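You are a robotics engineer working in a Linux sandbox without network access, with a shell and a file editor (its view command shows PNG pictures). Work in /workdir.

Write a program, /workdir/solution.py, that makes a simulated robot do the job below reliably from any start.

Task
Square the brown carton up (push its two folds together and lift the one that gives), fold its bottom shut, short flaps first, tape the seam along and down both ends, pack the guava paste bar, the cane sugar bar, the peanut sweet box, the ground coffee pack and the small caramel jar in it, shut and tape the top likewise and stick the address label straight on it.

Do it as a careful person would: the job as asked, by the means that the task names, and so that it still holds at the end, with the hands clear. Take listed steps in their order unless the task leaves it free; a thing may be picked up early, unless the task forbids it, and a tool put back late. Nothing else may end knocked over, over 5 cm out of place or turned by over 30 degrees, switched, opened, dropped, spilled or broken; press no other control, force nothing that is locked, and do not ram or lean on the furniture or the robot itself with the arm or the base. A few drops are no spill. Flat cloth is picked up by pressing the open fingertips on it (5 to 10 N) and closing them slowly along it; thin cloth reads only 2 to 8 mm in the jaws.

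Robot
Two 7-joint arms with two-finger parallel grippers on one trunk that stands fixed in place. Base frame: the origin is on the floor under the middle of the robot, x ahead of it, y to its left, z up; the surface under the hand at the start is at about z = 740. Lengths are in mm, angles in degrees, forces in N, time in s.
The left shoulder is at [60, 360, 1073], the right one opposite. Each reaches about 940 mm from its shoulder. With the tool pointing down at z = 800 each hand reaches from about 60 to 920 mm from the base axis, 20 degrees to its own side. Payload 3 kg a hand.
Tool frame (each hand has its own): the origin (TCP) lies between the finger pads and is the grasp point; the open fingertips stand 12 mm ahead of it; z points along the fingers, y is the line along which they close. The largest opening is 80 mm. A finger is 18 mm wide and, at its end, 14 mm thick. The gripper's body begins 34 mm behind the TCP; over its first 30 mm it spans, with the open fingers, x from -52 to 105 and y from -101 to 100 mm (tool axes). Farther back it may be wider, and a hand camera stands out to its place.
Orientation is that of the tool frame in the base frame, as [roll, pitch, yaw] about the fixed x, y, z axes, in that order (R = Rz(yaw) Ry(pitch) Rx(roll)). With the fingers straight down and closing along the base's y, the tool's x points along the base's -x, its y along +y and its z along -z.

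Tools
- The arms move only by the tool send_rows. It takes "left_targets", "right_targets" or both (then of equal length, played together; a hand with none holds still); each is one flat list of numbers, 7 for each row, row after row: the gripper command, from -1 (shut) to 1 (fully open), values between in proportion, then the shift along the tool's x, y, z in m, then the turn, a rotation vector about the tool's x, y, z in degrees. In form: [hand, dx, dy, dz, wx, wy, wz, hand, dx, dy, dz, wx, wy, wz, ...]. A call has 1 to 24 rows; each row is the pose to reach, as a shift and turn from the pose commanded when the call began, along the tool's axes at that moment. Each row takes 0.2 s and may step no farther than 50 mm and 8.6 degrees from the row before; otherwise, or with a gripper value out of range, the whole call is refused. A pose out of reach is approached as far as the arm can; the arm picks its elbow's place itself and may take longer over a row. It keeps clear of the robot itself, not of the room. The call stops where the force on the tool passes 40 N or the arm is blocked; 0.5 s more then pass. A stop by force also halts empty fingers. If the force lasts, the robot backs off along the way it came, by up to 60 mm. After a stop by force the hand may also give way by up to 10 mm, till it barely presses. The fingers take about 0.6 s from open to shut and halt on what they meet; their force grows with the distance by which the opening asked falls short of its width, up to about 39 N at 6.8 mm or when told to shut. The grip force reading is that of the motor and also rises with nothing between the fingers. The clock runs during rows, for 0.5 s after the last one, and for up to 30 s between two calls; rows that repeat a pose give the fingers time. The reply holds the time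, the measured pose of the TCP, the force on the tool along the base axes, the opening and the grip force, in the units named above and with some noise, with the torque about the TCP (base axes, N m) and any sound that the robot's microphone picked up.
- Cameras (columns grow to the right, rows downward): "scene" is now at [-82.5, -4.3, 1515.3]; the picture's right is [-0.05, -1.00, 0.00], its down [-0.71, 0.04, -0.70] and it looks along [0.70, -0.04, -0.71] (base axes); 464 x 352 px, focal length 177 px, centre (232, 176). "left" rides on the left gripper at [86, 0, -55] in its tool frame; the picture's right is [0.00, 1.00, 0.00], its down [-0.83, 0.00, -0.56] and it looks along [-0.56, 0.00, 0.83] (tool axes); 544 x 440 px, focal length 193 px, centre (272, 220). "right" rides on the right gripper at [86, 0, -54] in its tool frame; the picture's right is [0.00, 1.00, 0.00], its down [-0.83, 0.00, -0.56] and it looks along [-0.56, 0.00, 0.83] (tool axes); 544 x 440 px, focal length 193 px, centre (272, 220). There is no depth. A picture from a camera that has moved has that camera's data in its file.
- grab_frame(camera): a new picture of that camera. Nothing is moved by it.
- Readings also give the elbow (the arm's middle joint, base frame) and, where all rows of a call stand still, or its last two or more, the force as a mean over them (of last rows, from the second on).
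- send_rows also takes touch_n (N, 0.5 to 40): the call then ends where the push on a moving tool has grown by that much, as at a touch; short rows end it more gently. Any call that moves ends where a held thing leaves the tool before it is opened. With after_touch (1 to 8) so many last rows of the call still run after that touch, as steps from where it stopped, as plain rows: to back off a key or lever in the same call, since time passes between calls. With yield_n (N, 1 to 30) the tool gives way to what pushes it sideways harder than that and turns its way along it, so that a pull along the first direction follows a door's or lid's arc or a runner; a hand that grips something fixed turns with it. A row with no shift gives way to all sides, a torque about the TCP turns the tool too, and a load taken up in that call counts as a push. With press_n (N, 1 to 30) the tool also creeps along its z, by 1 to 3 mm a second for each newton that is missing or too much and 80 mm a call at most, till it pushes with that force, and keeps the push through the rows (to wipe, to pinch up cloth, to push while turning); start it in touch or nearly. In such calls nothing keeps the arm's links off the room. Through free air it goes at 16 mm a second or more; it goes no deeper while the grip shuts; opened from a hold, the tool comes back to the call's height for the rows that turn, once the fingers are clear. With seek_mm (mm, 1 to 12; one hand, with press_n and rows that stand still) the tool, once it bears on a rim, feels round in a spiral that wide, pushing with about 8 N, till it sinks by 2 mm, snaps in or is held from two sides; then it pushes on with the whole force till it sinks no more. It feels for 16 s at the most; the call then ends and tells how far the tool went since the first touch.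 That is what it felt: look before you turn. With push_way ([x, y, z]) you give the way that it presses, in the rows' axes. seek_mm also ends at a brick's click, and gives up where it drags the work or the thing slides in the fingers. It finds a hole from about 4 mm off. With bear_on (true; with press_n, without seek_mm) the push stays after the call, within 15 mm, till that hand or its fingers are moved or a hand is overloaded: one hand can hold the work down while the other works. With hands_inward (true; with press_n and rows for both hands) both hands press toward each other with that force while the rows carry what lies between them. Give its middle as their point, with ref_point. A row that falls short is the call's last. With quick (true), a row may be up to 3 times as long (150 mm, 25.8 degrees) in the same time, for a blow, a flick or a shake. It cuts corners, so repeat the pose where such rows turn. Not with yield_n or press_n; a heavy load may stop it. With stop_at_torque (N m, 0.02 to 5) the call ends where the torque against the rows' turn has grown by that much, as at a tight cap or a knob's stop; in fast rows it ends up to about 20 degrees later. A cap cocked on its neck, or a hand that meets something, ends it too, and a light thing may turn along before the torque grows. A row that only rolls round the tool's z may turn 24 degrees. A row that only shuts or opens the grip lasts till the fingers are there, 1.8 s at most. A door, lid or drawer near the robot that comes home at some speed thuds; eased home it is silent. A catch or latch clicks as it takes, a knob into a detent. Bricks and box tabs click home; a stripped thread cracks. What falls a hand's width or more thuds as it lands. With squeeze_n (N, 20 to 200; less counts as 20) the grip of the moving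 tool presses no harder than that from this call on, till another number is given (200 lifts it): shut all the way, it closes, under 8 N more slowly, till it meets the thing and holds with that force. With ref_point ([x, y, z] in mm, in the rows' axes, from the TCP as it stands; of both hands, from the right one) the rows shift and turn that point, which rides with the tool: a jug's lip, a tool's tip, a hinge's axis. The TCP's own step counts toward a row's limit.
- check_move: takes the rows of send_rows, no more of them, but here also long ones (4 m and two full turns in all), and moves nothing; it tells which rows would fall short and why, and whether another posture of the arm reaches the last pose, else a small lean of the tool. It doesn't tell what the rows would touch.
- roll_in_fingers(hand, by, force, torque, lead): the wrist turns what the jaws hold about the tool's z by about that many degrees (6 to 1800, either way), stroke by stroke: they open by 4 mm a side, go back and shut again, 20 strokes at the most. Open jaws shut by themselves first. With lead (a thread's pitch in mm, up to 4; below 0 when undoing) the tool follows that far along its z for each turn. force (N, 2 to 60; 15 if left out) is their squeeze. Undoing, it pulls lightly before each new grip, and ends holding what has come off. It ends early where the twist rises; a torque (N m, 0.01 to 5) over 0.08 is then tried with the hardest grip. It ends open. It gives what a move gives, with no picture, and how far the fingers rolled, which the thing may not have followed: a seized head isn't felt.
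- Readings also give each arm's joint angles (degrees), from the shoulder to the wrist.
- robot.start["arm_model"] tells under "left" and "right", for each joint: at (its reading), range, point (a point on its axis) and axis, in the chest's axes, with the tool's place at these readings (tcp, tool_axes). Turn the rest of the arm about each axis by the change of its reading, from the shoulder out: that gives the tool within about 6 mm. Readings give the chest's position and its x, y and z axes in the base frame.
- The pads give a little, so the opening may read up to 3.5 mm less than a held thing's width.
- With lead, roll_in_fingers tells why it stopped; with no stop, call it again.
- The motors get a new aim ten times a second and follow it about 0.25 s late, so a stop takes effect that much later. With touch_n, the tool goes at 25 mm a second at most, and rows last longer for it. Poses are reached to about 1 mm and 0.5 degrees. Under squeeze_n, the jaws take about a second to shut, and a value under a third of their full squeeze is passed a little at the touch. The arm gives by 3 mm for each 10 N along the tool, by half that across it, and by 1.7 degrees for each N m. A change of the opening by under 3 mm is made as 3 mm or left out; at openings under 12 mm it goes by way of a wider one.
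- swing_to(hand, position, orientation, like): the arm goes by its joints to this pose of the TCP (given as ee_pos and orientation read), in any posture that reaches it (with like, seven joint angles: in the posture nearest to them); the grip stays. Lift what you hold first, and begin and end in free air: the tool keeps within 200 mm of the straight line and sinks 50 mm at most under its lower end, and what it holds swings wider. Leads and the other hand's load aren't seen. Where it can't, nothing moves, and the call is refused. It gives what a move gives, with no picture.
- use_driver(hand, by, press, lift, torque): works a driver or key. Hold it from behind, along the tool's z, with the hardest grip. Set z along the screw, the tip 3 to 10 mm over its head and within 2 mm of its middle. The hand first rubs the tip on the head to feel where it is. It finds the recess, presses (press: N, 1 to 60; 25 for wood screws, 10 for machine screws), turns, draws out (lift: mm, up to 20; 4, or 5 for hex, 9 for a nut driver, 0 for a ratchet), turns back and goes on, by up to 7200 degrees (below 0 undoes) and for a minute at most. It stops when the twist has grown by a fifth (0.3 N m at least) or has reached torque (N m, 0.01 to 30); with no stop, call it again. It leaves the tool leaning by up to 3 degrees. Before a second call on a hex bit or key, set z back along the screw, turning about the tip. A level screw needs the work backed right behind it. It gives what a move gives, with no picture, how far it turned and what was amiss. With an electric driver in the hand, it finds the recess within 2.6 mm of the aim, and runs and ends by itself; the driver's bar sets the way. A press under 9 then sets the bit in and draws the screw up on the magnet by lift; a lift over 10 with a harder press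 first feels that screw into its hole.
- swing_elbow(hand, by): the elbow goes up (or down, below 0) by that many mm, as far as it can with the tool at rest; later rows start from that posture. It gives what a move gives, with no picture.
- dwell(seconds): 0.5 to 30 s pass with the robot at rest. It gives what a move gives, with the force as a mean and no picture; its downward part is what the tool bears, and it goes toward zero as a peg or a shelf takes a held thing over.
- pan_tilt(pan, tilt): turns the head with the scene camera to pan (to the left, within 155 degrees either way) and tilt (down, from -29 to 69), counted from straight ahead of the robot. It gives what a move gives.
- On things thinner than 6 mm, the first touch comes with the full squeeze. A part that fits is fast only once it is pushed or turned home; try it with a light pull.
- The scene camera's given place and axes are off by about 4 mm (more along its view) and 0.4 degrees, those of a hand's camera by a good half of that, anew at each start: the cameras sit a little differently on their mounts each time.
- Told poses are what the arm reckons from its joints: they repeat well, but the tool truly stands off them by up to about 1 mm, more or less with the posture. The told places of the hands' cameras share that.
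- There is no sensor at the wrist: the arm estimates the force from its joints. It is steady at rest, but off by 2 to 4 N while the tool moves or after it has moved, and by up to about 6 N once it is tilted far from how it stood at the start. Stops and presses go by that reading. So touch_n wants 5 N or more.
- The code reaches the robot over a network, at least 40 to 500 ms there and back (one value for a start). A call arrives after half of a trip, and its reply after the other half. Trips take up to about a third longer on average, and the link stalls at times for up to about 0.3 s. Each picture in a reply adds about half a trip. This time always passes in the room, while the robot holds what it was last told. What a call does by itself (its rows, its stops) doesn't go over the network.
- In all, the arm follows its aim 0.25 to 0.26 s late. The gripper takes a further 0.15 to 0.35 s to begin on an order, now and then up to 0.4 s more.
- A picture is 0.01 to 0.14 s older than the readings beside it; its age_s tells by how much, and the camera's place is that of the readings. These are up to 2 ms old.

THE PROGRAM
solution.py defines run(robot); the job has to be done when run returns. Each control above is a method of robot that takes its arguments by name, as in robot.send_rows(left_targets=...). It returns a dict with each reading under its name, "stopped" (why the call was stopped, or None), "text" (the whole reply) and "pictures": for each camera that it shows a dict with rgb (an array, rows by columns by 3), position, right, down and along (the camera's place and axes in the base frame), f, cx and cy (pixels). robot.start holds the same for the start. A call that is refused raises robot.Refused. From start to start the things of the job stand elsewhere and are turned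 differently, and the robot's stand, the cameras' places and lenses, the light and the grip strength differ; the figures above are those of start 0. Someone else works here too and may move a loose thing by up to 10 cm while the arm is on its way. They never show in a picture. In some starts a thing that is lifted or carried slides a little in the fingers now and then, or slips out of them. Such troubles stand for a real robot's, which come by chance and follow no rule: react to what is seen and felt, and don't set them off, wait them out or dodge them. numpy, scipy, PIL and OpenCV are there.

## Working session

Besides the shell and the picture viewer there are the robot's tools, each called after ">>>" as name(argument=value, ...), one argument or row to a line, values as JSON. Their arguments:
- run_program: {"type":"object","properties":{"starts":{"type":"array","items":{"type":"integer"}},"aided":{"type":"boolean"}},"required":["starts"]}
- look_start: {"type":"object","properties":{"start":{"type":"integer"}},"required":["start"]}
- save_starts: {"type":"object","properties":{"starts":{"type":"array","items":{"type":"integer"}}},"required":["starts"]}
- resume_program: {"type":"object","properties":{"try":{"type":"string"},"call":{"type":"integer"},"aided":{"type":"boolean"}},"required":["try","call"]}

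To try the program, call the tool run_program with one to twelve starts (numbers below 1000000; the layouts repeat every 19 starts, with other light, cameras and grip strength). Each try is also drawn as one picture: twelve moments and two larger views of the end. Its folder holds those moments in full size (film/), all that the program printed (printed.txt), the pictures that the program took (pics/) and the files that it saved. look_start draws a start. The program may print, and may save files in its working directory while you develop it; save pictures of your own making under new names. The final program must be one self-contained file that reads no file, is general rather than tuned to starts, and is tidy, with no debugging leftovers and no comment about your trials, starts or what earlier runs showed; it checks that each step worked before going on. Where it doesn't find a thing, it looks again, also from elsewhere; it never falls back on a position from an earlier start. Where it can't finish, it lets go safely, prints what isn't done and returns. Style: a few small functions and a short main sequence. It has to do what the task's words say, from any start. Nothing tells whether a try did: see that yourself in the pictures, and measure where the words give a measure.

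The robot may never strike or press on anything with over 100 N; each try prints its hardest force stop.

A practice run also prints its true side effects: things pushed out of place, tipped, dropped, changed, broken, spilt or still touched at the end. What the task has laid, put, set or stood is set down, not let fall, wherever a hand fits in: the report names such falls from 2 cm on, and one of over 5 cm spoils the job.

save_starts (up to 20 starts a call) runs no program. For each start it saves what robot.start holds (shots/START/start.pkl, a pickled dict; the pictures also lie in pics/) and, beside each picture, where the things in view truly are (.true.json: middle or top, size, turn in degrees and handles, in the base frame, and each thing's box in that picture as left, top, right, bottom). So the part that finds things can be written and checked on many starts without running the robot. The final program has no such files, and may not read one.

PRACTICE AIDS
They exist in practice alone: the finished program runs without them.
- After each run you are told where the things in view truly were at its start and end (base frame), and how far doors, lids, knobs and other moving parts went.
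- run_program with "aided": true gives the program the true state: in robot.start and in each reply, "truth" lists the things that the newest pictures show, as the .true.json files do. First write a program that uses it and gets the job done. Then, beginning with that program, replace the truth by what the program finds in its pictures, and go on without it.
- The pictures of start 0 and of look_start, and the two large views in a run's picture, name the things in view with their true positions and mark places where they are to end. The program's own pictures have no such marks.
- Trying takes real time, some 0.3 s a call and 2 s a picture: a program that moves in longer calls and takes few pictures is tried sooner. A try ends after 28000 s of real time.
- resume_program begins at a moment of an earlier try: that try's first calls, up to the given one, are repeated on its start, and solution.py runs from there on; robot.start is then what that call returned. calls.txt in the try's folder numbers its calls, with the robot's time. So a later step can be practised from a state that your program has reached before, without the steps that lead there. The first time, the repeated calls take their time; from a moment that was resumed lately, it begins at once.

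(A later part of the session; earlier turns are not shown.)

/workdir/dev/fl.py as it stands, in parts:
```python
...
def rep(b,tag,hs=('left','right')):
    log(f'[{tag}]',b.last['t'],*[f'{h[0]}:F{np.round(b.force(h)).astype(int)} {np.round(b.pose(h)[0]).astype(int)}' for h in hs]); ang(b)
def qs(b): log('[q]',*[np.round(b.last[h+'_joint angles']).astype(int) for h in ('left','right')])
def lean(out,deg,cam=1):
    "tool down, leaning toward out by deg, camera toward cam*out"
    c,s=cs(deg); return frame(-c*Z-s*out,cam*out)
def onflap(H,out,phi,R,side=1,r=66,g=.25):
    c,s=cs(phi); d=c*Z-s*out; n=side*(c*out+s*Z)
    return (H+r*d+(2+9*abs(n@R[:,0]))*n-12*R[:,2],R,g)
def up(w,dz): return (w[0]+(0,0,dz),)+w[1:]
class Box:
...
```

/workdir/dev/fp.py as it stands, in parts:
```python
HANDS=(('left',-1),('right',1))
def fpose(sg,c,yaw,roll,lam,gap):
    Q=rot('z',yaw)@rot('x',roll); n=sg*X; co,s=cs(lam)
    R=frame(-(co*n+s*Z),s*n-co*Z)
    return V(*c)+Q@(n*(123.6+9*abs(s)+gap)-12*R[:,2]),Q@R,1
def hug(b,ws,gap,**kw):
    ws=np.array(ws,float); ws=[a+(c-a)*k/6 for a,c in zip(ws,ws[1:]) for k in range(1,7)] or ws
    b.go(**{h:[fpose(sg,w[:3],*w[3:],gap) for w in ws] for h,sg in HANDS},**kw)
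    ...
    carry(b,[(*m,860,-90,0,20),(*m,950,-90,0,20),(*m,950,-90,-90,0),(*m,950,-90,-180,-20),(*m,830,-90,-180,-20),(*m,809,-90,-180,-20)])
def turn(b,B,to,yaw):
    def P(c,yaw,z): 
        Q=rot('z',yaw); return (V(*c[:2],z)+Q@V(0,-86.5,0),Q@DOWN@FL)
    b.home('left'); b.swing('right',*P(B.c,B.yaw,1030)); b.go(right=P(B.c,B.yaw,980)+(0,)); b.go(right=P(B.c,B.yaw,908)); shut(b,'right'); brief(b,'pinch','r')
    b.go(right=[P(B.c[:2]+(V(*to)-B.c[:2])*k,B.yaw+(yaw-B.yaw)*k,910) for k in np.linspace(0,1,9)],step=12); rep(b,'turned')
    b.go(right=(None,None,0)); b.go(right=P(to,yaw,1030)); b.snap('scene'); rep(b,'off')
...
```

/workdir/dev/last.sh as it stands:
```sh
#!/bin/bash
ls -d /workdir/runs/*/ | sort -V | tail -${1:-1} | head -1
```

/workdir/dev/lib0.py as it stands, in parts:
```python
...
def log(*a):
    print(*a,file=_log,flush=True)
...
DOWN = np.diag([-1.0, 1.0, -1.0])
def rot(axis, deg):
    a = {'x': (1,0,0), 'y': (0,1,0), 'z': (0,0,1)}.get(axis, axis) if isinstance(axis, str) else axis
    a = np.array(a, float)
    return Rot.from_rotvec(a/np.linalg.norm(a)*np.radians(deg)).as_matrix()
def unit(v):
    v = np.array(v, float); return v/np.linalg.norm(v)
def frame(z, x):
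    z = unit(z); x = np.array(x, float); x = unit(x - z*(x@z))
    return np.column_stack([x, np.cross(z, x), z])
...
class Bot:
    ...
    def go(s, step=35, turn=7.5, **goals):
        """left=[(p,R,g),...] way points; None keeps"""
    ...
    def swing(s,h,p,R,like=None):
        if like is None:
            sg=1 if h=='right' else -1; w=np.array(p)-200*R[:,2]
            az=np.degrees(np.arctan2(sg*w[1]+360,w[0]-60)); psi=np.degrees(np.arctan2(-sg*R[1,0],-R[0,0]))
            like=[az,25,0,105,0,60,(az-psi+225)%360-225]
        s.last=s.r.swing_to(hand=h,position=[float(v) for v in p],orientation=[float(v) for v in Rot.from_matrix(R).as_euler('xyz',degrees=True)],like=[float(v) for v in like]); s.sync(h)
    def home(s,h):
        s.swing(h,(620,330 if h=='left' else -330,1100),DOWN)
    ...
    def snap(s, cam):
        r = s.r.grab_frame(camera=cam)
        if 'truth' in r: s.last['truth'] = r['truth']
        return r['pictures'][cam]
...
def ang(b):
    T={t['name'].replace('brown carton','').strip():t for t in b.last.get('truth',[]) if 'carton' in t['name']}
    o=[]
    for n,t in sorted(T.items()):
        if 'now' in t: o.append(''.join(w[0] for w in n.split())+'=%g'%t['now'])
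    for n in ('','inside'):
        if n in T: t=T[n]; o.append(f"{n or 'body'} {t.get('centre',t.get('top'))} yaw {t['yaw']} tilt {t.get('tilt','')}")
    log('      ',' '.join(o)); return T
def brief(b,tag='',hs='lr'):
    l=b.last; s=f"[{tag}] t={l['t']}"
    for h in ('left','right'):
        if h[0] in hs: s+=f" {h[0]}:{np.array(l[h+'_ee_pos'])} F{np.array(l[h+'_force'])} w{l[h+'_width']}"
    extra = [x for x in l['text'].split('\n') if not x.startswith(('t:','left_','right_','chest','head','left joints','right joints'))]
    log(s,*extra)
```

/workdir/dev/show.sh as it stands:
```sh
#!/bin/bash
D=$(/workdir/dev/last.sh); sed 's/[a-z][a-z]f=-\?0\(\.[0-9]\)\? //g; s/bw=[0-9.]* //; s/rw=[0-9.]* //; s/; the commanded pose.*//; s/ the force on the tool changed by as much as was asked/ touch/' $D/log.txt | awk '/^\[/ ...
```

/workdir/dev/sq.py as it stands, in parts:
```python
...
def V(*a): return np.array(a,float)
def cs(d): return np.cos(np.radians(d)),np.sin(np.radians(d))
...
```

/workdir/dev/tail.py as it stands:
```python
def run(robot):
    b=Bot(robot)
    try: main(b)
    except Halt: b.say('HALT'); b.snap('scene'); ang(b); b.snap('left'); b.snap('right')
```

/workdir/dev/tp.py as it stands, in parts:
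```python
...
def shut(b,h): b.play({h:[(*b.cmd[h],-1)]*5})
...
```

```bash
cd /workdir/dev; cat > e11.py <<'E'
def main(b):
    x,y,yaw=625.6,-37.8,-42
    for h,sg in HANDS: b.swing(h,*fpose(sg,(x,y,1040),yaw,0,80,18)[:2])
    for lam,z in ((80,905),(60,890)):
        a=(x,y,z,yaw,0,lam)
        hug(b,[a],18); hug(b,[a],5,step=8); hug(b,[a],-6,step=2.5); rep(b,'squeeze')
        for dz in (2,4,7,10,14,10,5,0):
            hug(b,[(x,y,z+dz,yaw,0,lam)],-6,step=2); b.last=b.r.dwell(seconds=.6); b.snap('scene'); rep(b,'up%d'%dz)
        hug(b,[a],18)
E
./mk.sh lib0.py sq.py fl.py tp.py fp.py e11.py tail.py
```

```text
built
```

>>> resume_program(
  try="069_start36",
  call=124,
  aided=true,
)

```text
start 36: the program ran to its end; ended at 353 s after 58 calls; force stops 0; side effects: none; picture: runs/073_start36/film.png
truly, at the start (base frame, mm): brown carton middle [710.0, 75.0, 742.0], turned -90.0 degrees; guava paste bar middle [888.0, 256.0, 756.0], turned 135.0 degrees; brown carton inside top [665.0, 75.0, 828.0], turned -90.0 degrees; cane sugar bar middle [648.0, 271.0, 754.0], turned -12.0 degrees; peanut sweet box middle [821.0, 438.0, 757.0], turned -116.0 degrees; ground coffee pack middle [712.0, 410.0, 759.0], turned -14.0 degrees; small caramel jar middle [658.0, 490.0, 770.0], turned -168.0 degrees; address label middle [695.0, -485.0, 815.0], turned -90.0 degrees; brown carton back bottom flap middle [616.0, -95.0, 752.0], turned to 0.0 degrees (shut 90.0, open 0.0); brown carton back wall middle [710.0, -95.0, 752.0], turned to 178.0 degrees (shut 90.0, open 0.0); red tape gun middle [724.0, -316.0, 769.0], turned 2.0 degrees; brown carton front bottom flap middle [616.0, 75.0, 742.0], turned to 0.0 degrees (shut 90.0,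 open 0.0); brown carton back top flap middle [804.0, -95.0, 752.0], turned to 0.0 degrees (shut 90.0, open 0.0); brown carton left bottom flap middle [620.0, 110.0, 749.0], turned to 0.0 degrees (shut 90.0, open 0.0)
truly, at the end (base frame, mm): brown carton middle [688.0, 31.0, 876.0], turned 141.0 degrees; guava paste bar middle [888.0, 256.0, 756.0], turned 135.0 degrees; brown carton inside top [633.0, -36.0, 921.0], turned 141.0 degrees; cane sugar bar middle [648.0, 271.0, 754.0], turned -12.0 degrees; peanut sweet box middle [821.0, 438.0, 757.0], turned -116.0 degrees; ground coffee pack middle [712.0, 410.0, 759.0], turned -14.0 degrees; small caramel jar middle [658.0, 490.0, 770.0], turned -168.0 degrees; address label middle [695.0, -485.0, 815.0], turned -90.0 degrees; brown carton right wall middle [536.0, 44.0, 876.0], turned to 87.7 degrees (shut 90.0, open 0.0); brown carton left wall middle [724.0, -111.0, 876.0], turned to 87.7 degrees (shut 90.0, open 0.0); brown carton left bottom flap middle [692.0, -82.0, 923.0], turned to 89.8 degrees (shut 90.0, open 0.0); brown carton right bottom flap middle [568.0, 15.0, 923.0], turned to 89.8 degrees (shut 90.0, open 0.0); brown carton right top flap middle [536.0, 44.0, 787.0], turned to -0.0 degrees (shut 90.0, open 0.0); brown carton left top flap middle [724.0, -111.0, 787.0], turned to 0.0 degrees (shut 90.0, open 0.0); brown carton back bottom flap middle [600.0, -65.0, 927.0], turned to 89.8 degrees (shut 90.0, open 0.0); brown carton front bottom flap middle [660.0, -2.0, 927.0], turned to 90.1 degrees (shut 90.0, open 0.0)
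truly, parts that move: brown carton back bottom flap turns from 90 (shut) to 0 (open) degrees: 0 at the start, 0 to 90.1 on the way, 89.8 at the end; brown carton back wall turns from 90 (shut) to 0 (open) degrees: 178 at the start, 92.3 to 178 on the way, 92.3 at the end; brown carton front bottom flap turns from 90 (shut) to 0 (open) degrees: 0 at the start, 0 to 90.3 on the way, 90.1 at the end; brown carton back top flap turns from 90 (shut) to 0 (open) degrees: 0 at the start, 0 to 1.1 on the way, 1.1 at the end; brown carton left bottom flap turns from 90 (shut) to 0 (open) degrees: 0 at the start, 0 to 90 on the way, 89.8 at the end; brown carton left wall turns from 90 (shut) to 0 (open) degrees: 87.7 at the start, 87.7 to 87.8 on the way, 87.7 at the end; brown carton right bottom flap turns from 90 (shut) to 0 (open) degrees: 90 at the start, 89.8 to 90 on the way, 89.8 at the end; brown carton right wall turns from 90 (shut) to 0 (open) degrees: 87.7 at the start, 87.7 to 87.7 on the way, 87.7 at the end
```

```bash
cd /workdir/dev; ./show.sh 300 | sed 's/[lr][bt]*[fw]=[^ ]* //g; s/[bf][bt]f=[^ ]* //g'
```

```text
[squeeze] 303.0 l:F[-12  10   0] [528  51 915] r:F[ 11 -10   1] [ 726 -131  918] | body [689.0, 30.0, 876.0] yaw 140.0 tilt 90 inside [633.0, -37.0, 921.0] yaw 140.0 tilt 
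[up2] 305.2 l:F[-11  10   0] [528  51 917] r:F[10 -9  0] [ 725 -132  920] | body [689.0, 30.0, 877.0] yaw 140.0 tilt 90 inside [633.0, -37.0, 921.0] yaw 140.0 tilt 
[up4] 307.7 l:F[-13  10   0] [527  51 919] r:F[10 -9  0] [ 725 -131  922] | body [689.0, 30.0, 877.0] yaw 140.0 tilt 90 inside [633.0, -37.0, 921.0] yaw 140.0 tilt 
[up7] 310.4 l:F[-11   9   1] [527  50 921] r:F[ 9 -9  0] [ 725 -131  925] | body [689.0, 30.0, 877.0] yaw 140.0 tilt 90 inside [633.0, -37.0, 921.0] yaw 140.0 tilt 
[up10] 313.1 l:F[-12   7  -1] [527  51 925] r:F[11 -9  1] [ 725 -131  928] | body [689.0, 30.0, 877.0] yaw 140.0 tilt 90 inside [633.0, -37.0, 921.0] yaw 140.0 tilt 
[up14] 315.8 l:F[-11  10  -1] [527  50 929] r:F[11 -9  1] [ 725 -131  932] | body [689.0, 30.0, 877.0] yaw 140.0 tilt 90 inside [633.0, -37.0, 921.0] yaw 140.0 tilt 
[up10] 318.5 l:F[-12   9  -1] [527  51 925] r:F[10 -9  3] [ 725 -131  928] | body [689.0, 30.0, 877.0] yaw 140.0 tilt 90 inside [633.0, -37.0, 921.0] yaw 140.0 tilt 
[up5] 321.4 l:F[-11   8   0] [527  51 920] r:F[10 -9  2] [ 725 -131  923] | body [689.0, 30.0, 877.0] yaw 140.0 tilt 90 inside [633.0, -37.0, 921.0] yaw 140.0 tilt 
[up0] 324.3 l:F[-13  10   0] [527  50 915] r:F[11 -9  2] [ 725 -131  918] | body [689.0, 30.0, 876.0] yaw 140.0 tilt 90 inside [633.0, -37.0, 921.0] yaw 140.0 tilt 
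[squeeze] 330.0 l:F[-12  10  -1] [525  53 899] r:F[10 -9  3] [ 728 -133  902] | body [689.0, 30.0, 876.0] yaw 141.0 tilt 90 inside [634.0, -37.0, 921.0] yaw 141.0 tilt 
[up2] 332.2 l:F[-12   9  -1] [525  52 901] r:F[10 -8  2] [ 727 -133  903] | body [689.0, 30.0, 876.0] yaw 141.0 tilt 90 inside [634.0, -37.0, 921.0] yaw 141.0 tilt 
[up4] 334.8 l:F[-12  10  -1] [525  53 903] r:F[ 8 -7  2] [ 728 -133  906] | body [689.0, 30.0, 876.0] yaw 141.0 tilt 90 inside [634.0, -37.0, 921.0] yaw 141.0 tilt 
[up7] 337.5 l:F[-12   9  -1] [525  53 906] r:F[ 9 -8  2] [ 727 -133  908] | body [689.0, 30.0, 876.0] yaw 141.0 tilt 90 inside [634.0, -37.0, 921.0] yaw 141.0 tilt 
[up10] 340.2 l:F[-13  10   0] [525  52 909] r:F[ 9 -8  1] [ 727 -133  911] | body [689.0, 30.0, 876.0] yaw 141.0 tilt 90 inside [634.0, -37.0, 921.0] yaw 141.0 tilt 
[up14] 342.9 l:F[-13   9   0] [525  53 913] r:F[ 9 -8  1] [ 727 -133  915] | body [689.0, 30.0, 876.0] yaw 141.0 tilt 90 inside [634.0, -37.0, 921.0] yaw 141.0 tilt 
[up10] 345.6 l:F[-14   8   0] [525  52 909] r:F[10 -9  2] [ 728 -133  912] | body [689.0, 30.0, 876.0] yaw 141.0 tilt 90 inside [634.0, -37.0, 921.0] yaw 141.0 tilt 
[up5] 348.5 l:F[-12   9  -1] [525  53 904] r:F[ 10 -10   2] [ 727 -133  907] | body [688.0, 30.0, 877.0] yaw 141.0 tilt 90 inside [633.0, -37.0, 921.0] yaw 141.0 tilt 
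[up0] 351.4 l:F[-12   8   0] [524  53 899] r:F[11 -9  2] [ 727 -133  901] | body [688.0, 31.0, 876.0] yaw 140.0 tilt 90 inside [633.0, -36.0, 921.0] yaw 140.0 tilt 
```

```bash
cd /workdir/dev; cat > e11.py <<'E'
def main(b):
    x,y,yaw=597,-23,-87
    for lam,z in ((0,880),(10,880),(20,880),(30,880),(45,880)):
        a=(x,y,z,yaw,0,lam)
        hug(b,[(x,y,1020,yaw,0,lam)],25) if lam==0 else 0
        hug(b,[a],18); hug(b,[a],5,step=8); hug(b,[a],-6,step=2.5); rep(b,'squeeze%d'%lam)
        for dz in (15,0):
            hug(b,[(x,y,z+dz,yaw,0,lam)],-6,step=4); b.snap('scene'); rep(b,'up%d'%dz)
        hug(b,[a],18)
E
./mk.sh lib0.py sq.py fl.py tp.py fp.py e11.py tail.py
```

```text
built
```

>>> resume_program(
  try="071_start36",
  call=134,
  aided=true,
)

```text
start 36: the program ran to its end; ended at 359 s after 41 calls; force stops 0; side effects: none; picture: runs/074_start36/film.png
truly, at the start (base frame, mm): brown carton middle [710.0, 75.0, 742.0], turned -90.0 degrees; guava paste bar middle [888.0, 256.0, 756.0], turned 135.0 degrees; brown carton inside top [665.0, 75.0, 828.0], turned -90.0 degrees; cane sugar bar middle [648.0, 271.0, 754.0], turned -12.0 degrees; peanut sweet box middle [821.0, 438.0, 757.0], turned -116.0 degrees; ground coffee pack middle [712.0, 410.0, 759.0], turned -14.0 degrees; small caramel jar middle [658.0, 490.0, 770.0], turned -168.0 degrees; address label middle [695.0, -485.0, 815.0], turned -90.0 degrees; brown carton back bottom flap middle [616.0, -95.0, 752.0], turned to 0.0 degrees (shut 90.0, open 0.0); brown carton back wall middle [710.0, -95.0, 752.0], turned to 178.0 degrees (shut 90.0, open 0.0); red tape gun middle [724.0, -316.0, 769.0], turned 2.0 degrees; brown carton front bottom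 flap middle [616.0, 75.0, 742.0], turned to 0.0 degrees (shut 90.0, open 0.0); brown carton back top flap middle [804.0, -95.0, 752.0], turned to 0.0 degrees (shut 90.0, open 0.0); brown carton left bottom flap middle [620.0, 110.0, 749.0], turned to 0.0 degrees (shut 90.0, open 0.0)
truly, at the end (base frame, mm): brown carton middle [679.0, -18.0, 877.0], turned 95.0 degrees; guava paste bar middle [888.0, 256.0, 756.0], turned 135.0 degrees; brown carton inside top [592.0, -26.0, 919.0], turned 95.0 degrees; cane sugar bar middle [648.0, 271.0, 754.0], turned -12.0 degrees; peanut sweet box middle [821.0, 438.0, 757.0], turned -116.0 degrees; ground coffee pack middle [712.0, 410.0, 759.0], turned -14.0 degrees; small caramel jar middle [658.0, 490.0, 770.0], turned -168.0 degrees; address label middle [695.0, -485.0, 815.0], turned -90.0 degrees; brown carton left wall middle [604.0, -144.0, 875.0], turned to 87.8 degrees (shut 90.0, open 0.0); brown carton right wall middle [582.0, 99.0, 874.0], turned to 87.8 degrees (shut 90.0, open 0.0); brown carton left bottom flap middle [600.0, -101.0, 921.0], turned to 89.8 degrees (shut 90.0, open 0.0); brown carton right bottom flap middle [583.0, 56.0, 921.0], turned to 89.8 degrees (shut 90.0, open 0.0); brown carton left top flap middle [606.0, -143.0, 785.0], turned to 0.4 degrees (shut 90.0, open 0.0); brown carton right top flap middle [584.0, 99.0, 784.0], turned to 0.0 degrees (shut 90.0, open 0.0); brown carton front bottom flap middle [635.0, -22.0, 926.0], turned to 90.1 degrees (shut 90.0, open 0.0); brown carton back bottom flap middle [548.0, -23.0, 924.0], turned to 89.9 degrees (shut 90.0, open 0.0)
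truly, parts that move: brown carton back bottom flap turns from 90 (shut) to 0 (open) degrees: 0 at the start, 0 to 90.1 on the way, 89.9 at the end; brown carton back wall turns from 90 (shut) to 0 (open) degrees: 178 at the start, 92.3 to 178 on the way, 92.3 at the end; brown carton front bottom flap turns from 90 (shut) to 0 (open) degrees: 0 at the start, 0 to 90.3 on the way, 90.1 at the end; brown carton back top flap turns from 90 (shut) to 0 (open) degrees: 0 at the start, 0 to 1.1 on the way, 1.1 at the end; brown carton left bottom flap turns from 90 (shut) to 0 (open) degrees: 0 at the start, 0 to 90 on the way, 89.8 at the end; brown carton left wall turns from 90 (shut) to 0 (open) degrees: 87.7 at the start, 87.7 to 87.8 on the way, 87.8 at the end; brown carton right bottom flap turns from 90 (shut) to 0 (open) degrees: 90 at the start, 89.8 to 90 on the way, 89.8 at the end; brown carton right wall turns from 90 (shut) to 0 (open) degrees: 87.7 at the start, 87.7 to 87.8 on the way, 87.8 at the end
```

```bash
cd /workdir/dev; ./show.sh 300 | sed 's/[lr][bt]*[fw]=[^ ]* //g; s/[bf][bt]f=[^ ]* //g'
```

```text
[squeeze0] 320.1 l:F[-6 14  2] [590 113 879] r:F[  2 -11   2] [ 607 -159  880] | body [683.0, -20.0, 877.0] yaw 94.0 tilt 91 inside [595.0, -26.0, 919.0] yaw 94.0 tilt 
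[up15] 321.6 l:F[-7 12 -1] [590 113 893] r:F[  4 -11   0] [ 607 -159  894] | body [682.0, -20.0, 890.0] yaw 94.0 tilt 91 inside [595.0, -26.0, 933.0] yaw 94.0 tilt 
[up0] 323.4 l:F[-9 13  5] [589 112 880] r:F[  3 -12   2] [ 607 -160  880] | body [682.0, -21.0, 877.0] yaw 94.0 tilt 91 inside [595.0, -27.0, 919.0] yaw 94.0 tilt 
[squeeze10] 328.5 l:F[-6 13  2] [590 114 882] r:F[ 1 -8  3] [ 606 -160  882] | body [682.0, -19.0, 876.0] yaw 94.0 tilt 91 inside [595.0, -26.0, 919.0] yaw 94.0 tilt 
[up15] 330.0 l:F[-5 11 -1] [590 114 896] r:F[  2 -10   1] [ 606 -160  896] | body [682.0, -20.0, 890.0] yaw 94.0 tilt 91 inside [595.0, -26.0, 933.0] yaw 94.0 tilt 
[up0] 331.8 l:F[-6 10  3] [590 114 882] r:F[  0 -10   5] [ 606 -160  882] | body [682.0, -20.0, 876.0] yaw 94.0 tilt 91 inside [595.0, -26.0, 919.0] yaw 94.0 tilt 
[squeeze20] 337.2 l:F[-3 12  1] [591 116 884] r:F[ -1 -10   4] [ 605 -161  884] | body [680.0, -18.0, 877.0] yaw 95.0 tilt 91 inside [593.0, -26.0, 919.0] yaw 95.0 tilt 
[up15] 338.8 l:F[-2 10  0] [591 116 898] r:F[  1 -10   1] [ 605 -160  898] | body [680.0, -18.0, 877.0] yaw 95.0 tilt 91 inside [592.0, -25.0, 919.0] yaw 95.0 tilt 
[up0] 340.6 l:F[-3 12  2] [591 116 884] r:F[  1 -10   4] [ 606 -160  884] | body [680.0, -18.0, 877.0] yaw 95.0 tilt 91 inside [592.0, -25.0, 919.0] yaw 95.0 tilt 
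[squeeze30] 345.9 l:F[-2 10  1] [591 116 886] r:F[ 0 -9  1] [ 605 -161  886] | body [680.0, -18.0, 877.0] yaw 95.0 tilt 91 inside [593.0, -26.0, 919.0] yaw 95.0 tilt 
[up15] 347.4 l:F[-4 11 -1] [591 116 901] r:F[  1 -10   1] [ 605 -161  902] | body [680.0, -18.0, 877.0] yaw 95.0 tilt 91 inside [592.0, -25.0, 919.0] yaw 95.0 tilt 
[up0] 349.2 l:F[-4 11  2] [591 116 886] r:F[ 0 -9  1] [ 606 -161  886] | body [680.0, -18.0, 877.0] yaw 95.0 tilt 91 inside [592.0, -25.0, 919.0] yaw 95.0 tilt 
[squeeze45] 354.5 l:F[-3 12  1] [592 116 888] r:F[  0 -10   2] [ 606 -161  889] | body [680.0, -18.0, 877.0] yaw 95.0 tilt 91 inside [592.0, -26.0, 919.0] yaw 95.0 tilt 
[up15] 356.0 l:F[-2 13  0] [591 116 904] r:F[  0 -10   2] [ 606 -161  904] | body [680.0, -18.0, 876.0] yaw 95.0 tilt 91 inside [592.0, -26.0, 919.0] yaw 95.0 tilt 
[up0] 357.8 l:F[-3 12  2] [591 115 888] r:F[ 1 -9  4] [ 606 -161  888] | body [680.0, -18.0, 876.0] yaw 95.0 tilt 91 inside [592.0, -26.0, 919.0] yaw 95.0 tilt 
```

```bash
cd /workdir/dev; python3 - <<'E'
s=open('fp.py').read()
i=s.index('def hug'); j=s.index('def turn')
new='''def cpose(sg,c,yaw,roll,lam,gap):
    Q=rot('z',yaw); n=sg*unit((1,-1,0))
    return V(*c)+Q@(sg*V(120,-88.5,0)+n*(9-25+gap))+12*Z,Q@frame(-Z,n),.25
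def hug(b,f,ws,gap,**kw):
    ws=np.array(ws,float); ws=[a+(c-a)*k/6 for a,c in zip(ws,ws[1:]) for k in range(1,7)] or ws
    b.go(**{h:[f(sg,w[:3],*w[3:],gap) for w in ws] for h,sg in HANDS},**kw)
def carry(b,f,ws,sq):
    a,e=ws[0],ws[-1]
    hug(b,f,[a],18); hug(b,f,[a],5,step=8); hug(b,f,[a],sq,step=2.5); rep(b,'squeeze')
    for k in zip(ws,ws[1:]): hug(b,f,k,sq,step=20,turn=6); b.snap('scene'); rep(b,'carried')
    qs(b); hug(b,f,[e],18,step=6)
    hug(b,f,[(*e[:2],1020,*e[3:])],18); b.snap('scene'); rep(b,'off')
def flip(b,B,m):
    x,y=B.c[:2]
    for h,sg in HANDS: b.swing(h,*cpose(sg,(x,y,1020),B.yaw,0,0,18)[:2])
    qs(b); hug(b,cpose,[(x,y,980,B.yaw,0,0)],18); carry(b,cpose,[(x,y,905,B.yaw,0,0),(*m,905,-90,0,0)],-1)
    hug(b,fpose,[(*m,1020,-88,0,8)],25); qs(b)
    carry(b,fpose,[(*m,848,-88,0,8),(*m,950,-88,0,8),(*m,950,-90,-90,0),(*m,950,-92,-180,-8),(*m,840,-92,-180,-8),(*m,821,-92,-180,-8)],-6)
'''
open('fp.py','w').write(s[:i]+new+s[j:])
E
cat > e11.py <<'E'
def main(b):
    flip(b,Box((625.6,-36.8,927),-43),(630,-20))
    turn(b,Box((630,-20,841),-90),(625,-30),-45)
E
./mk.sh lib0.py sq.py fl.py tp.py fp.py e11.py tail.py
```

```text
built
```

>>> resume_program(
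  try="069_start36",
  call=124,
  aided=true,
)

```text
start 36: the program ran to its end; ended at 356 s after 37 calls; force stops 0; side effects: none; picture: runs/075_start36/film.png
truly, at the start (base frame, mm): brown carton middle [710.0, 75.0, 742.0], turned -90.0 degrees; guava paste bar middle [888.0, 256.0, 756.0], turned 135.0 degrees; brown carton inside top [665.0, 75.0, 828.0], turned -90.0 degrees; cane sugar bar middle [648.0, 271.0, 754.0], turned -12.0 degrees; peanut sweet box middle [821.0, 438.0, 757.0], turned -116.0 degrees; ground coffee pack middle [712.0, 410.0, 759.0], turned -14.0 degrees; small caramel jar middle [658.0, 490.0, 770.0], turned -168.0 degrees; address label middle [695.0, -485.0, 815.0], turned -90.0 degrees; brown carton back bottom flap middle [616.0, -95.0, 752.0], turned to 0.0 degrees (shut 90.0, open 0.0); brown carton back wall middle [710.0, -95.0, 752.0], turned to 178.0 degrees (shut 90.0, open 0.0); red tape gun middle [724.0, -316.0, 769.0], turned 2.0 degrees; brown carton front bottom flap middle [616.0, 75.0, 742.0], turned to 0.0 degrees (shut 90.0, open 0.0); brown carton back top flap middle [804.0, -95.0, 752.0], turned to 0.0 degrees (shut 90.0, open 0.0); brown carton left bottom flap middle [620.0, 110.0, 749.0], turned to 0.0 degrees (shut 90.0, open 0.0)
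truly, at the end (base frame, mm): brown carton middle [564.0, -93.0, 792.0], turned 135.0 degrees; guava paste bar middle [888.0, 256.0, 756.0], turned 135.0 degrees; brown carton inside top [625.0, -31.0, 748.0], turned 135.0 degrees; cane sugar bar middle [648.0, 271.0, 754.0], turned -12.0 degrees; peanut sweet box middle [821.0, 438.0, 757.0], turned -116.0 degrees; ground coffee pack middle [712.0, 410.0, 759.0], turned -14.0 degrees; small caramel jar middle [658.0, 490.0, 770.0], turned -168.0 degrees; address label middle [695.0, -485.0, 815.0], turned -90.0 degrees; brown carton front top flap middle [563.0, -93.0, 886.0], turned to -0.6 degrees (shut 90.0, open 0.0); brown carton left top flap middle [709.0, -115.0, 882.0], turned to 0.0 degrees (shut 90.0, open 0.0); brown carton right top flap middle [536.0, 57.0, 882.0], turned to -0.0 degrees (shut 90.0, open 0.0); brown carton back top flap middle [681.0, 34.0, 886.0], turned to 0.8 degrees (shut 90.0, open 0.0); brown carton left wall middle [709.0, -115.0, 792.0], turned to 87.9 degrees (shut 90.0, open 0.0); brown carton right wall middle [536.0, 57.0, 792.0], turned to 87.9 degrees (shut 90.0, open 0.0); brown carton front bottom flap middle [594.0, -62.0, 742.0], turned to 90.1 degrees (shut 90.0, open 0.0); brown carton back wall middle [682.0, 35.0, 793.0], turned to 92.1 degrees (shut 90.0, open 0.0)
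truly, parts that move: brown carton back bottom flap turns from 90 (shut) to 0 (open) degrees: 0 at the start, 0 to 90.1 on the way, 90 at the end; brown carton back wall turns from 90 (shut) to 0 (open) degrees: 178 at the start, 92.1 to 178 on the way, 92.1 at the end; brown carton front bottom flap turns from 90 (shut) to 0 (open) degrees: 0 at the start, 0 to 90.3 on the way, 90.1 at the end; brown carton back top flap turns from 90 (shut) to 0 (open) degrees: 0 at the start, 0 to 0.8 on the way, 0.8 at the end; brown carton left bottom flap turns from 90 (shut) to 0 (open) degrees: 0 at the start, 0 to 90 on the way, 89.9 at the end; brown carton left wall turns from 90 (shut) to 0 (open) degrees: 87.7 at the start, 87.7 to 87.9 on the way, 87.9 at the end; brown carton right bottom flap turns from 90 (shut) to 0 (open) degrees: 90 at the start, 89.9 to 90 on the way, 89.9 at the end; brown carton right wall turns from 90 (shut) to 0 (open) degrees: 87.7 at the start, 87.7 to 87.9 on the way, 87.9 at the end
```

```bash
cd /workdir/dev; ./show.sh 300 | sed 's/[lr][bt]*[fw]=[^ ]* //g; s/[bf][bt]f=[^ ]* //g'
```

```text
[q] [ 38  10 -14 112   3  58 -65] [  9  14   8 106  -2  60 -74]
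[squeeze] 303.5 l:F[-3  6  1] [598  95 918] r:F[ 2 -5  1] [ 654 -169  917] | body [688.0, 25.0, 877.0] yaw 137.0 tilt 90 inside [629.0, -39.0, 921.0] yaw 137.0 tilt 
[carried] 306.6 l:F[ 1  5 -1] [707  91 918] r:F[-2 -6  3] [ 553 -130  917] | body [717.0, -22.0, 876.0] yaw 90.0 tilt 90 inside [631.0, -22.0, 921.0] yaw 90.0 tilt 
[q] [  26   36   -5   89    3   55 -114] [ 21  12   4 128  -2  40 -18]
[off] 310.0 l:F[-1  1 -2] [ 719  101 1032] r:F[0 2 0] [ 540 -141 1032] | body [717.0, -24.0, 876.0] yaw 90.0 tilt 90 inside [631.0, -23.0, 921.0] yaw 90.0 tilt 
[q] [  -6   19   10  119   86   78 -138] [   2   22   -5  114   83   88 -136]
[squeeze] 319.6 l:F[-8 14  2] [626 118 850] r:F[  4 -13   2] [ 638 -160  850] | body [719.0, -23.0, 876.0] yaw 91.0 tilt 90 inside [632.0, -24.0, 921.0] yaw 91.0 tilt 
[carried] 321.6 l:F[-8 15 -2] [625 117 951] r:F[  6 -12   1] [ 638 -160  952] | body [719.0, -23.0, 978.0] yaw 91.0 tilt 90 inside [632.0, -24.0, 1023.0] yaw 91.0 tilt 
[carried] 326.2 l:F[-2 12  5] [632 117 952] r:F[  0 -11  -1] [ 631 -158  948] | body [660.0, -24.0, 862.0] yaw 90.0 tilt 0 inside [704.0, -24.0, 949.0] yaw 90.0 tilt 
[carried] 330.9 l:F[ 3 13  0] [638 118 952] r:F[ -8 -11   2] [ 625 -157  951] | body [544.0, -19.0, 923.0] yaw 88.0 tilt 91
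[carried] 333.1 l:F[ 2 11  2] [638 118 842] r:F[ -6 -11   0] [ 625 -157  842] | body [543.0, -19.0, 814.0] yaw 88.0 tilt 91
[carried] 335.3 l:F[ 2 14  0] [638 118 824] r:F[ -6 -11   5] [ 625 -157  822] | body [544.0, -19.0, 793.0] yaw 88.0 tilt 90
[q] [ -2  47   8 105  86  77  28] [  4  45  -3 109  90  83  26]
[off] 339.1 l:F[-2  1  0] [ 635  135 1022] r:F[-2  3  0] [ 624 -175 1022] | body [543.0, -22.0, 792.0] yaw 89.0 tilt 90
[pinch] t=350.1 r:[543.7 -21.2 908.5] F[0.4 1.4 1.3] w3.2
[turned] 352.8 l:F[-1 -2 -1] [ 620  330 1100] r:F[-1  1  0] [564 -91 910] | body [564.0, -92.0, 795.0] yaw 135.0 tilt 91
[off] 355.7 l:F[ 0 -1  0] [ 620  330 1100] r:F[0 1 1] [ 564  -91 1030] | body [564.0, -93.0, 792.0] yaw 135.0 tilt 90
```

```bash
cd /workdir/dev; tail -3 ../runs/075_start36/calls.txt; sed -i 's/-88,0,8/-90,0,8/g; s/-92,-180/-90,-180/g' fp.py; cat > col.py <<'E'
from kin import *
for f in ('sq.py','fl.py'): exec(open(f).read())
def surf(x0,x1,y0,y1,z0,z1,d=5):
    g=[np.linspace(a,b,max(2,int(abs(b-a)/d)+1)) for a,b in ((x0,x1),(y0,y1),(z0,z1))]
    P=np.stack(np.meshgrid(*g),-1).reshape(-1,3); m=np.zeros(len(P),bool)
    for i in range(3): m|=(P[:,i]==g[i][0])|(P[:,i]==g[i][-1])
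    return P[m]
def handpts(w):
    return dict(body=surf(-31,31,-100,100,-110,-34),box=surf(-52,-22,-15,15,-85,-42),cam=surf(72,105,-10,10,-85,-42),
      f=np.vstack([surf(-9,9,w/2,w/2+14,-34,12),surf(-9,9,-w/2-14,-w/2,-34,12)]))
def sd(P,c,h,R=np.eye(3)):
    q=np.abs((P-c)@R)-h; return (np.linalg.norm(np.maximum(q,0),axis=1)+np.minimum(q.max(1),0)).min()
def world(rest=48):
    O={}
    for s in (1,-1):
        O['wu%d'%s]=(V(s*118,0,790),V(4,88,50),np.eye(3)); O['ww%d'%s]=(V(0,s*83,792),V(122,4,52),np.eye(3))
        R=rot('y',s*rest); O['fu%d'%s]=(V(s*122,0,839)+R@V(0,0,42),V(2,82,43),R)
        R=rot('x',-s*rest); O['fw%d'%s]=(V(0,s*86.5,843)+R@V(0,0,42),V(120,2,43),R)
    return O
def place(u,w,drop,roll,pitch,size,depth=3):
    L,W,H=size; R=rot('y',-roll)@frame((0,cs(pitch)[1],-cs(pitch)[0]),Y); Q=rot('y',-roll)
    c=V(u,w,748+H/2+drop); return c+Q@V(0,0,H/2-depth),R,c,Q
def clear(p,R,w,O):
    o={}
    for n,P in handpts(w).items():
        P=P@R.T+p; d={k:sd(P,*v) for k,v in O.items()}; k=min(d,key=d.get); o[n]='%s %.0f'%(k,d[k])
    return o
if __name__=='__main__':
    O=world(); O['bar']=(V(-76,8,767),V(26,47,19),np.eye(3))
    for u in (70,76,82):
      for roll in (18,22,26,30):
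        for drop in (12,17):
            p,R,c,Q=place(u,8,drop,roll,22,(90,45,34)); low=(surf(-22.5,22.5,-45,45,-17,17)@Q.T+c)
            print(u,roll,drop,p.round(),clear(p,R,53,O),'low %.0f maxu %.0f'%(low[:,2].min()-748,low[:,0].max()))
    O['bar2']=(V(76,8,765),V(23,45,17),np.eye(3))
    for pitch in (18,22,26):
      for drop in (3,8,14):
        p,R,c,Q=place(0,27,drop,0,pitch,(95,48,32)); print(pitch,drop,p.round(),clear(p,R,56,O))
E
python3 col.py
```

```text
159 354.2 s send_rows
160 355.7 s send_rows
161 355.9 s grab_frame
70 18 12 [ 66.   8. 790.] {'body': 'wu1 -3', 'box': 'ww-1 7', 'cam': 'fw1 10', 'f': 'wu1 5'} low 6 maxu 97
70 18 17 [ 66.   8. 795.] {'body': 'wu1 -3', 'box': 'ww-1 8', 'cam': 'fw1 14', 'f': 'wu1 5'} low 11 maxu 97
70 22 12 [ 65.   8. 790.] {'body': 'wu1 -4', 'box': 'ww-1 7', 'cam': 'fw1 8', 'f': 'wu1 6'} low 5 maxu 97
70 22 17 [ 65.   8. 795.] {'body': 'wu1 -2', 'box': 'ww-1 7', 'cam': 'fw1 11', 'f': 'wu1 6'} low 10 maxu 97
70 26 12 [ 64.   8. 790.] {'body': 'fu1 -2', 'box': 'ww-1 7', 'cam': 'fw1 5', 'f': 'wu1 7'} low 4 maxu 98
70 26 17 [ 64.   8. 795.] {'body': 'fu1 -2', 'box': 'ww-1 7', 'cam': 'fw1 9', 'f': 'wu1 7'} low 9 maxu 98
70 30 12 [ 63.   8. 789.] {'body': 'fu1 -1', 'box': 'ww-1 7', 'cam': 'fw1 3', 'f': 'wu1 9'} low 3 maxu 98
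70 30 17 [ 63.   8. 794.] {'body': 'bar 2', 'box': 'ww-1 7', 'cam': 'fw1 6', 'f': 'wu1 9'} low 8 maxu 98
76 18 12 [ 72.   8. 790.] {'body': 'wu1 -4', 'box': 'ww-1 7', 'cam': 'fw1 10', 'f': 'wu1 -1'} low 6 maxu 103
76 18 17 [ 72.   8. 795.] {'body': 'wu1 -4', 'box': 'ww-1 8', 'cam': 'fw1 14', 'f': 'wu1 -1'} low 11 maxu 103
76 22 12 [ 71.   8. 790.] {'body': 'wu1 -4', 'box': 'ww-1 7', 'cam': 'fw1 8', 'f': 'wu1 0'} low 5 maxu 103
76 22 17 [ 71.   8. 795.] {'body': 'wu1 -3', 'box': 'ww-1 7', 'cam': 'fw1 11', 'f': 'wu1 0'} low 10 maxu 103
76 26 12 [ 70.   8. 790.] {'body': 'wu1 -2', 'box': 'ww-1 7', 'cam': 'fw1 5', 'f': 'wu1 1'} low 4 maxu 104
76 26 17 [ 70.   8. 795.] {'body': 'fu1 -2', 'box': 'ww-1 7', 'cam': 'fw1 9', 'f': 'wu1 1'} low 9 maxu 104
76 30 12 [ 69.   8. 789.] {'body': 'fu1 -2', 'box': 'ww-1 7', 'cam': 'fw1 3', 'f': 'wu1 3'} low 3 maxu 104
76 30 17 [ 69.   8. 794.] {'body': 'fu1 -1', 'box': 'ww-1 7', 'cam': 'fw1 6', 'f': 'wu1 3'} low 8 maxu 104
82 18 12 [ 78.   8. 790.] {'body': 'wu1 -4', 'box': 'ww-1 7', 'cam': 'fw1 10', 'f': 'wu1 -4'} low 6 maxu 109
82 18 17 [ 78.   8. 795.] {'body': 'wu1 -4', 'box': 'ww-1 8', 'cam': 'fw1 14', 'f': 'wu1 -4'} low 11 maxu 109
82 22 12 [ 77.   8. 790.] {'body': 'wu1 -4', 'box': 'ww-1 7', 'cam': 'fw1 8', 'f': 'wu1 -4'} low 5 maxu 109
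82 22 17 [ 77.   8. 795.] {'body': 'wu1 -2', 'box': 'ww-1 7', 'cam': 'fw1 11', 'f': 'wu1 -4'} low 10 maxu 109
82 26 12 [ 76.   8. 790.] {'body': 'wu1 -3', 'box': 'ww-1 7', 'cam': 'fw1 5', 'f': 'wu1 -4'} low 4 maxu 110
82 26 17 [ 76.   8. 795.] {'body': 'wu1 -3', 'box': 'ww-1 7', 'cam': 'fw1 9', 'f': 'wu1 -4'} low 9 maxu 110
82 30 12 [ 75.   8. 789.] {'body': 'wu1 -3', 'box': 'ww-1 7', 'cam': 'fw1 3', 'f': 'wu1 -3'} low 3 maxu 110
82 30 17 [ 75.   8. 794.] {'body': 'fu1 -2', 'box': 'ww-1 7', 'cam': 'fw1 6', 'f': 'wu1 -3'} low 8 maxu 110
18 3 [  0.  27. 780.] {'body': 'wu1 14', 'box': 'ww-1 30', 'cam': 'fw1 -2', 'f': 'bar 8'}
18 8 [  0.  27. 785.] {'body': 'wu1 14', 'box': 'ww-1 31', 'cam': 'fw1 -2', 'f': 'bar 8'}
18 14 [  0.  27. 791.] {'body': 'wu1 14', 'box': 'ww-1 32', 'cam': 'fw1 -1', 'f': 'bar 8'}
22 3 [  0.  27. 780.] {'body': 'bar 14', 'box': 'ww-1 26', 'cam': 'fw1 -2', 'f': 'bar 8'}
22 8 [  0.  27. 785.] {'body': 'wu1 14', 'box': 'ww-1 26', 'cam': 'fw1 -2', 'f': 'bar 8'}
22 14 [  0.  27. 791.] {'body': 'wu1 14', 'box': 'ww-1 27', 'cam': 'fw1 3', 'f': 'bar 8'}
26 3 [  0.  27. 780.] {'body': 'bar 11', 'box': 'ww-1 22', 'cam': 'fw1 2', 'f': 'bar 8'}
26 8 [  0.  27. 785.] {'body': 'wu1 14', 'box': 'ww-1 22', 'cam': 'fw1 6', 'f': 'bar 8'}
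26 14 [  0.  27. 791.] {'body': 'wu1 14', 'box': 'ww-1 22', 'cam': 'fw1 11', 'f': 'bar 8'}
```

```bash
cd /workdir/dev; cat > /tmp/c2.py <<'E'
import sys; sys.path.insert(0,'/workdir/dev')
from col import *
O=world(); O['bar']=(V(-72,-10,767),V(26,47,19),np.eye(3))
for pitch,w in ((6,-16),(10,-12),(14,-6)):
  for roll in (18,24,30):
    for drop in (12,17):
        p,R,c,Q=place(70,w,drop,roll,pitch,(90,45,34),0); low=(surf(-22.5,22.5,-45,45,-17,17)@Q.T+c)
        print(pitch,roll,drop,p.round(),clear(p,R,53,O),'low %.0f maxu %.0f'%(low[:,2].min()-748,low[:,0].max()))
E
python3 /tmp/c2.py
```

```text
6 18 12 [ 65. -16. 793.] {'body': 'fu1 -2', 'box': 'ww-1 5', 'cam': 'ww1 -3', 'f': 'wu1 7'} low 6 maxu 97
6 18 17 [ 65. -16. 798.] {'body': 'fu1 -2', 'box': 'ww-1 5', 'cam': 'ww1 1', 'f': 'wu1 7'} low 11 maxu 97
6 24 12 [ 63. -16. 793.] {'body': 'fu1 1', 'box': 'ww-1 4', 'cam': 'ww1 -3', 'f': 'wu1 9'} low 4 maxu 97
6 24 17 [ 63. -16. 798.] {'body': 'bar 4', 'box': 'ww-1 5', 'cam': 'ww1 -2', 'f': 'wu1 9'} low 9 maxu 97
6 30 12 [ 62. -16. 792.] {'body': 'bar -3', 'box': 'ww-1 4', 'cam': 'ww1 -4', 'f': 'wu1 11'} low 3 maxu 98
6 30 17 [ 62. -16. 797.] {'body': 'bar -1', 'box': 'ww-1 4', 'cam': 'ww1 -3', 'f': 'wu1 11'} low 8 maxu 98
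10 18 12 [ 65. -12. 793.] {'body': 'fu1 -2', 'box': 'ww-1 4', 'cam': 'ww1 2', 'f': 'wu1 7'} low 6 maxu 97
10 18 17 [ 65. -12. 798.] {'body': 'fu1 -2', 'box': 'ww-1 5', 'cam': 'fw1 6', 'f': 'wu1 7'} low 11 maxu 97
10 24 12 [ 63. -12. 793.] {'body': 'fu1 -1', 'box': 'ww-1 3', 'cam': 'ww1 -1', 'f': 'wu1 8'} low 4 maxu 97
10 24 17 [ 63. -12. 798.] {'body': 'fu1 2', 'box': 'ww-1 4', 'cam': 'ww1 3', 'f': 'wu1 8'} low 9 maxu 97
10 30 12 [ 62. -12. 792.] {'body': 'bar -3', 'box': 'ww-1 2', 'cam': 'ww1 -3', 'f': 'wu1 11'} low 3 maxu 98
10 30 17 [ 62. -12. 797.] {'body': 'bar -1', 'box': 'ww-1 3', 'cam': 'ww1 -1', 'f': 'wu1 11'} low 8 maxu 98
14 18 12 [ 65.  -6. 793.] {'body': 'wu1 -3', 'box': 'ww-1 5', 'cam': 'fw1 6', 'f': 'wu1 6'} low 6 maxu 97
14 18 17 [ 65.  -6. 798.] {'body': 'fu1 -2', 'box': 'ww-1 6', 'cam': 'fw1 10', 'f': 'wu1 6'} low 11 maxu 97
14 24 12 [ 63.  -6. 793.] {'body': 'fu1 -2', 'box': 'ww-1 4', 'cam': 'fw1 3', 'f': 'wu1 8'} low 4 maxu 97
14 24 17 [ 63.  -6. 798.] {'body': 'fu1 -0', 'box': 'ww-1 5', 'cam': 'fw1 7', 'f': 'wu1 8'} low 9 maxu 97
14 30 12 [ 62.  -6. 792.] {'body': 'bar -3', 'box': 'ww-1 2', 'cam': 'ww1 -1', 'f': 'wu1 11'} low 3 maxu 98
14 30 17 [ 62.  -6. 797.] {'body': 'bar -1', 'box': 'ww-1 4', 'cam': 'fw1 3', 'f': 'wu1 11'} low 8 maxu 98
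```

```bash
cd /workdir/dev; cat > pk.py <<'E'
def splay2(b,B,out,d,dz,to=-100):
    P=lambda sg,t: onflap(B.c+sg*out*d+(0,0,dz),sg*out,t,lean(sg*out,0),-1)
    sl=1 if out[1]>0 else -1
    both=lambda ts,dz=0: dict(left=[up(P(sl,t),dz) for t in ts],right=[up(P(-sl,t),dz) for t in ts])
    w=both([12],70)
    for h in w: b.swing(h,w[h][0][0]+(0,60 if h=='left' else -60,60),w[h][0][1])
    b.go(**w); b.go(**both([12]+list(range(8,to-1,-6)))); rep(b,'splay')
    b.go(**both([-80,-60,-40])); b.go(**both([-40],90)); b.snap('scene'); rep(b,'rel')
SIZE={'guava paste bar':(95,48,32),'cane sugar bar':(85,50,28),'peanut sweet box':(90,45,34),'ground coffee pack':(95,52,38),'small caramel jar':(52,52,60)}
def tilted(x,pitch,roll=0):
    "tool down with the camera toward x and raised by pitch; rolled about x"
    c,s=cs(pitch); return rot(x,roll)@frame(s*x-c*Z,x)
def goods(b):
    for t in b.last['truth']:
        if t['name'] in SIZE and t['centre'][1]<130: log('      ',t['name'],t['centre'],t['yaw'],t['tilt'])
def pick(b,name,c,yaw,pitch,roll=0,depth=0):
    L,W,H=SIZE[name]; x=rot('z',yaw)@X; x=x if x@(V(*c,0)-(60,360,0))>0 else -x
    R=tilted(x,pitch,roll); p=V(*c,740+H-depth); g=min(1,(W+24)/40-1)
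    b.swing('left',p-R[:,2]*60+(0,0,120),R); b.go(left=[(p-R[:,2]*40,R,g)]); b.go(left=(p,),step=10); brief(b,'at','l'); shut(b,'left'); brief(b,'shut','l')
    b.go(left=(p+(0,0,40),),step=12); b.go(left=(p-R[:,2]*60+(0,0,210),)); b.snap('left'); brief(b,'up','l')
def drop(b,B,name,u,w,z,pitch,roll,cam=1):
    L,W,H=SIZE[name]; R=tilted(cam*B.w,pitch,roll*cam); p=B(u,w,z-B.c[2])
    b.go(left=[((620,250,1020),rot('z',-90)@DOWN),(p*(1,1,0)+(0,0,1000),R),(p+(0,0,70),)]); b.snap('left'); qs(b)
    b.go(left=(p,),touch_n=5,step=5); brief(b,'in','l'); b.snap('left'); b.snap('scene'); ang(b); goods(b)
    b.go(left=(None,None,(W+10)/40-1)); b.go(left=(b.cmd['left'][0]+(0,0,200),)); b.snap('left'); b.snap('scene'); ang(b); goods(b)
E
cat > e11.py <<'E'
def main(b):
    B=Box((624,-30,843),-45)
    splay2(b,B,B.w,86.5,0); splay2(b,B,B.u,122,-4); b.home('right'); b.home('left'); b.snap('scene'); ang(b)
E
./mk.sh lib0.py sq.py fl.py tp.py fp.py pk.py e11.py tail.py
```

```text
built
```

>>> resume_program(
  try="075_start36",
  call=161,
  aided=true,
)

```text
start 36: the program ran to its end; ended at 396 s after 17 calls; force stops 0; side effects: none; picture: runs/076_start36/film.png
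truly, at the start (base frame, mm): brown carton middle [710.0, 75.0, 742.0], turned -90.0 degrees; guava paste bar middle [888.0, 256.0, 756.0], turned 135.0 degrees; brown carton inside top [665.0, 75.0, 828.0], turned -90.0 degrees; cane sugar bar middle [648.0, 271.0, 754.0], turned -12.0 degrees; peanut sweet box middle [821.0, 438.0, 757.0], turned -116.0 degrees; ground coffee pack middle [712.0, 410.0, 759.0], turned -14.0 degrees; small caramel jar middle [658.0, 490.0, 770.0], turned -168.0 degrees; address label middle [695.0, -485.0, 815.0], turned -90.0 degrees; brown carton back bottom flap middle [616.0, -95.0, 752.0], turned to 0.0 degrees (shut 90.0, open 0.0); brown carton back wall middle [710.0, -95.0, 752.0], turned to 178.0 degrees (shut 90.0, open 0.0); red tape gun middle [724.0, -316.0, 769.0], turned 2.0 degrees; brown carton front bottom flap middle [616.0, 75.0, 742.0], turned to 0.0 degrees (shut 90.0, open 0.0); brown carton back top flap middle [804.0, -95.0, 752.0], turned to 0.0 degrees (shut 90.0, open 0.0); brown carton left bottom flap middle [620.0, 110.0, 749.0], turned to 0.0 degrees (shut 90.0, open 0.0)
truly, at the end (base frame, mm): brown carton middle [562.0, -90.0, 792.0], turned 133.0 degrees; guava paste bar middle [888.0, 256.0, 756.0], turned 135.0 degrees; brown carton inside top [626.0, -31.0, 748.0], turned 133.0 degrees; cane sugar bar middle [648.0, 271.0, 754.0], turned -12.0 degrees; peanut sweet box middle [821.0, 438.0, 757.0], turned -116.0 degrees; ground coffee pack middle [712.0, 410.0, 759.0], turned -14.0 degrees; small caramel jar middle [658.0, 490.0, 770.0], turned -168.0 degrees; address label middle [695.0, -485.0, 815.0], turned -90.0 degrees; brown carton left top flap middle [730.0, -141.0, 867.0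], turned to -49.1 degrees (shut 90.0, open 0.0); brown carton front top flap middle [539.0, -112.0, 872.0], turned to -48.3 degrees (shut 90.0, open 0.0); brown carton right top flap middle [518.0, 84.0, 867.0], turned to -49.3 degrees (shut 90.0, open 0.0); red tape gun middle [724.0, -290.0, 769.0], turned 3.0 degrees; brown carton back top flap middle [709.0, 54.0, 872.0], turned to -48.4 degrees (shut 90.0, open 0.0); label feeder middle [721.0, -485.0, 777.0], turned -90.0 degrees; brown carton left wall middle [707.0, -118.0, 792.0], turned to 87.9 degrees (shut 90.0, open 0.0); brown carton right wall middle [541.0, 61.0, 792.0], turned to 87.9 degrees (shut 90.0, open 0.0)
truly, parts that move: brown carton back bottom flap turns from 90 (shut) to 0 (open) degrees: 0 at the start, 0 to 90.1 on the way, 90 at the end; brown carton back wall turns from 90 (shut) to 0 (open) degrees: 178 at the start, 92.1 to 178 on the way, 92.1 at the end; brown carton front bottom flap turns from 90 (shut) to 0 (open) degrees: 0 at the start, 0 to 90.3 on the way, 90.1 at the end; brown carton back top flap turns from 90 (shut) to 0 (open) degrees: 0 at the start, -96.9 to 0.8 on the way, -48.4 at the end; brown carton left bottom flap turns from 90 (shut) to 0 (open) degrees: 0 at the start, 0 to 90 on the way, 89.8 at the end; brown carton left wall turns from 90 (shut) to 0 (open) degrees: 87.7 at the start, 87.7 to 87.9 on the way, 87.9 at the end; brown carton right bottom flap turns from 90 (shut) to 0 (open) degrees: 90 at the start, 89.8 to 90 on the way, 89.8 at the end; brown carton right wall turns from 90 (shut) to 0 (open) degrees: 87.7 at the start, 87.7 to 87.9 on the way, 87.9 at the end
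```

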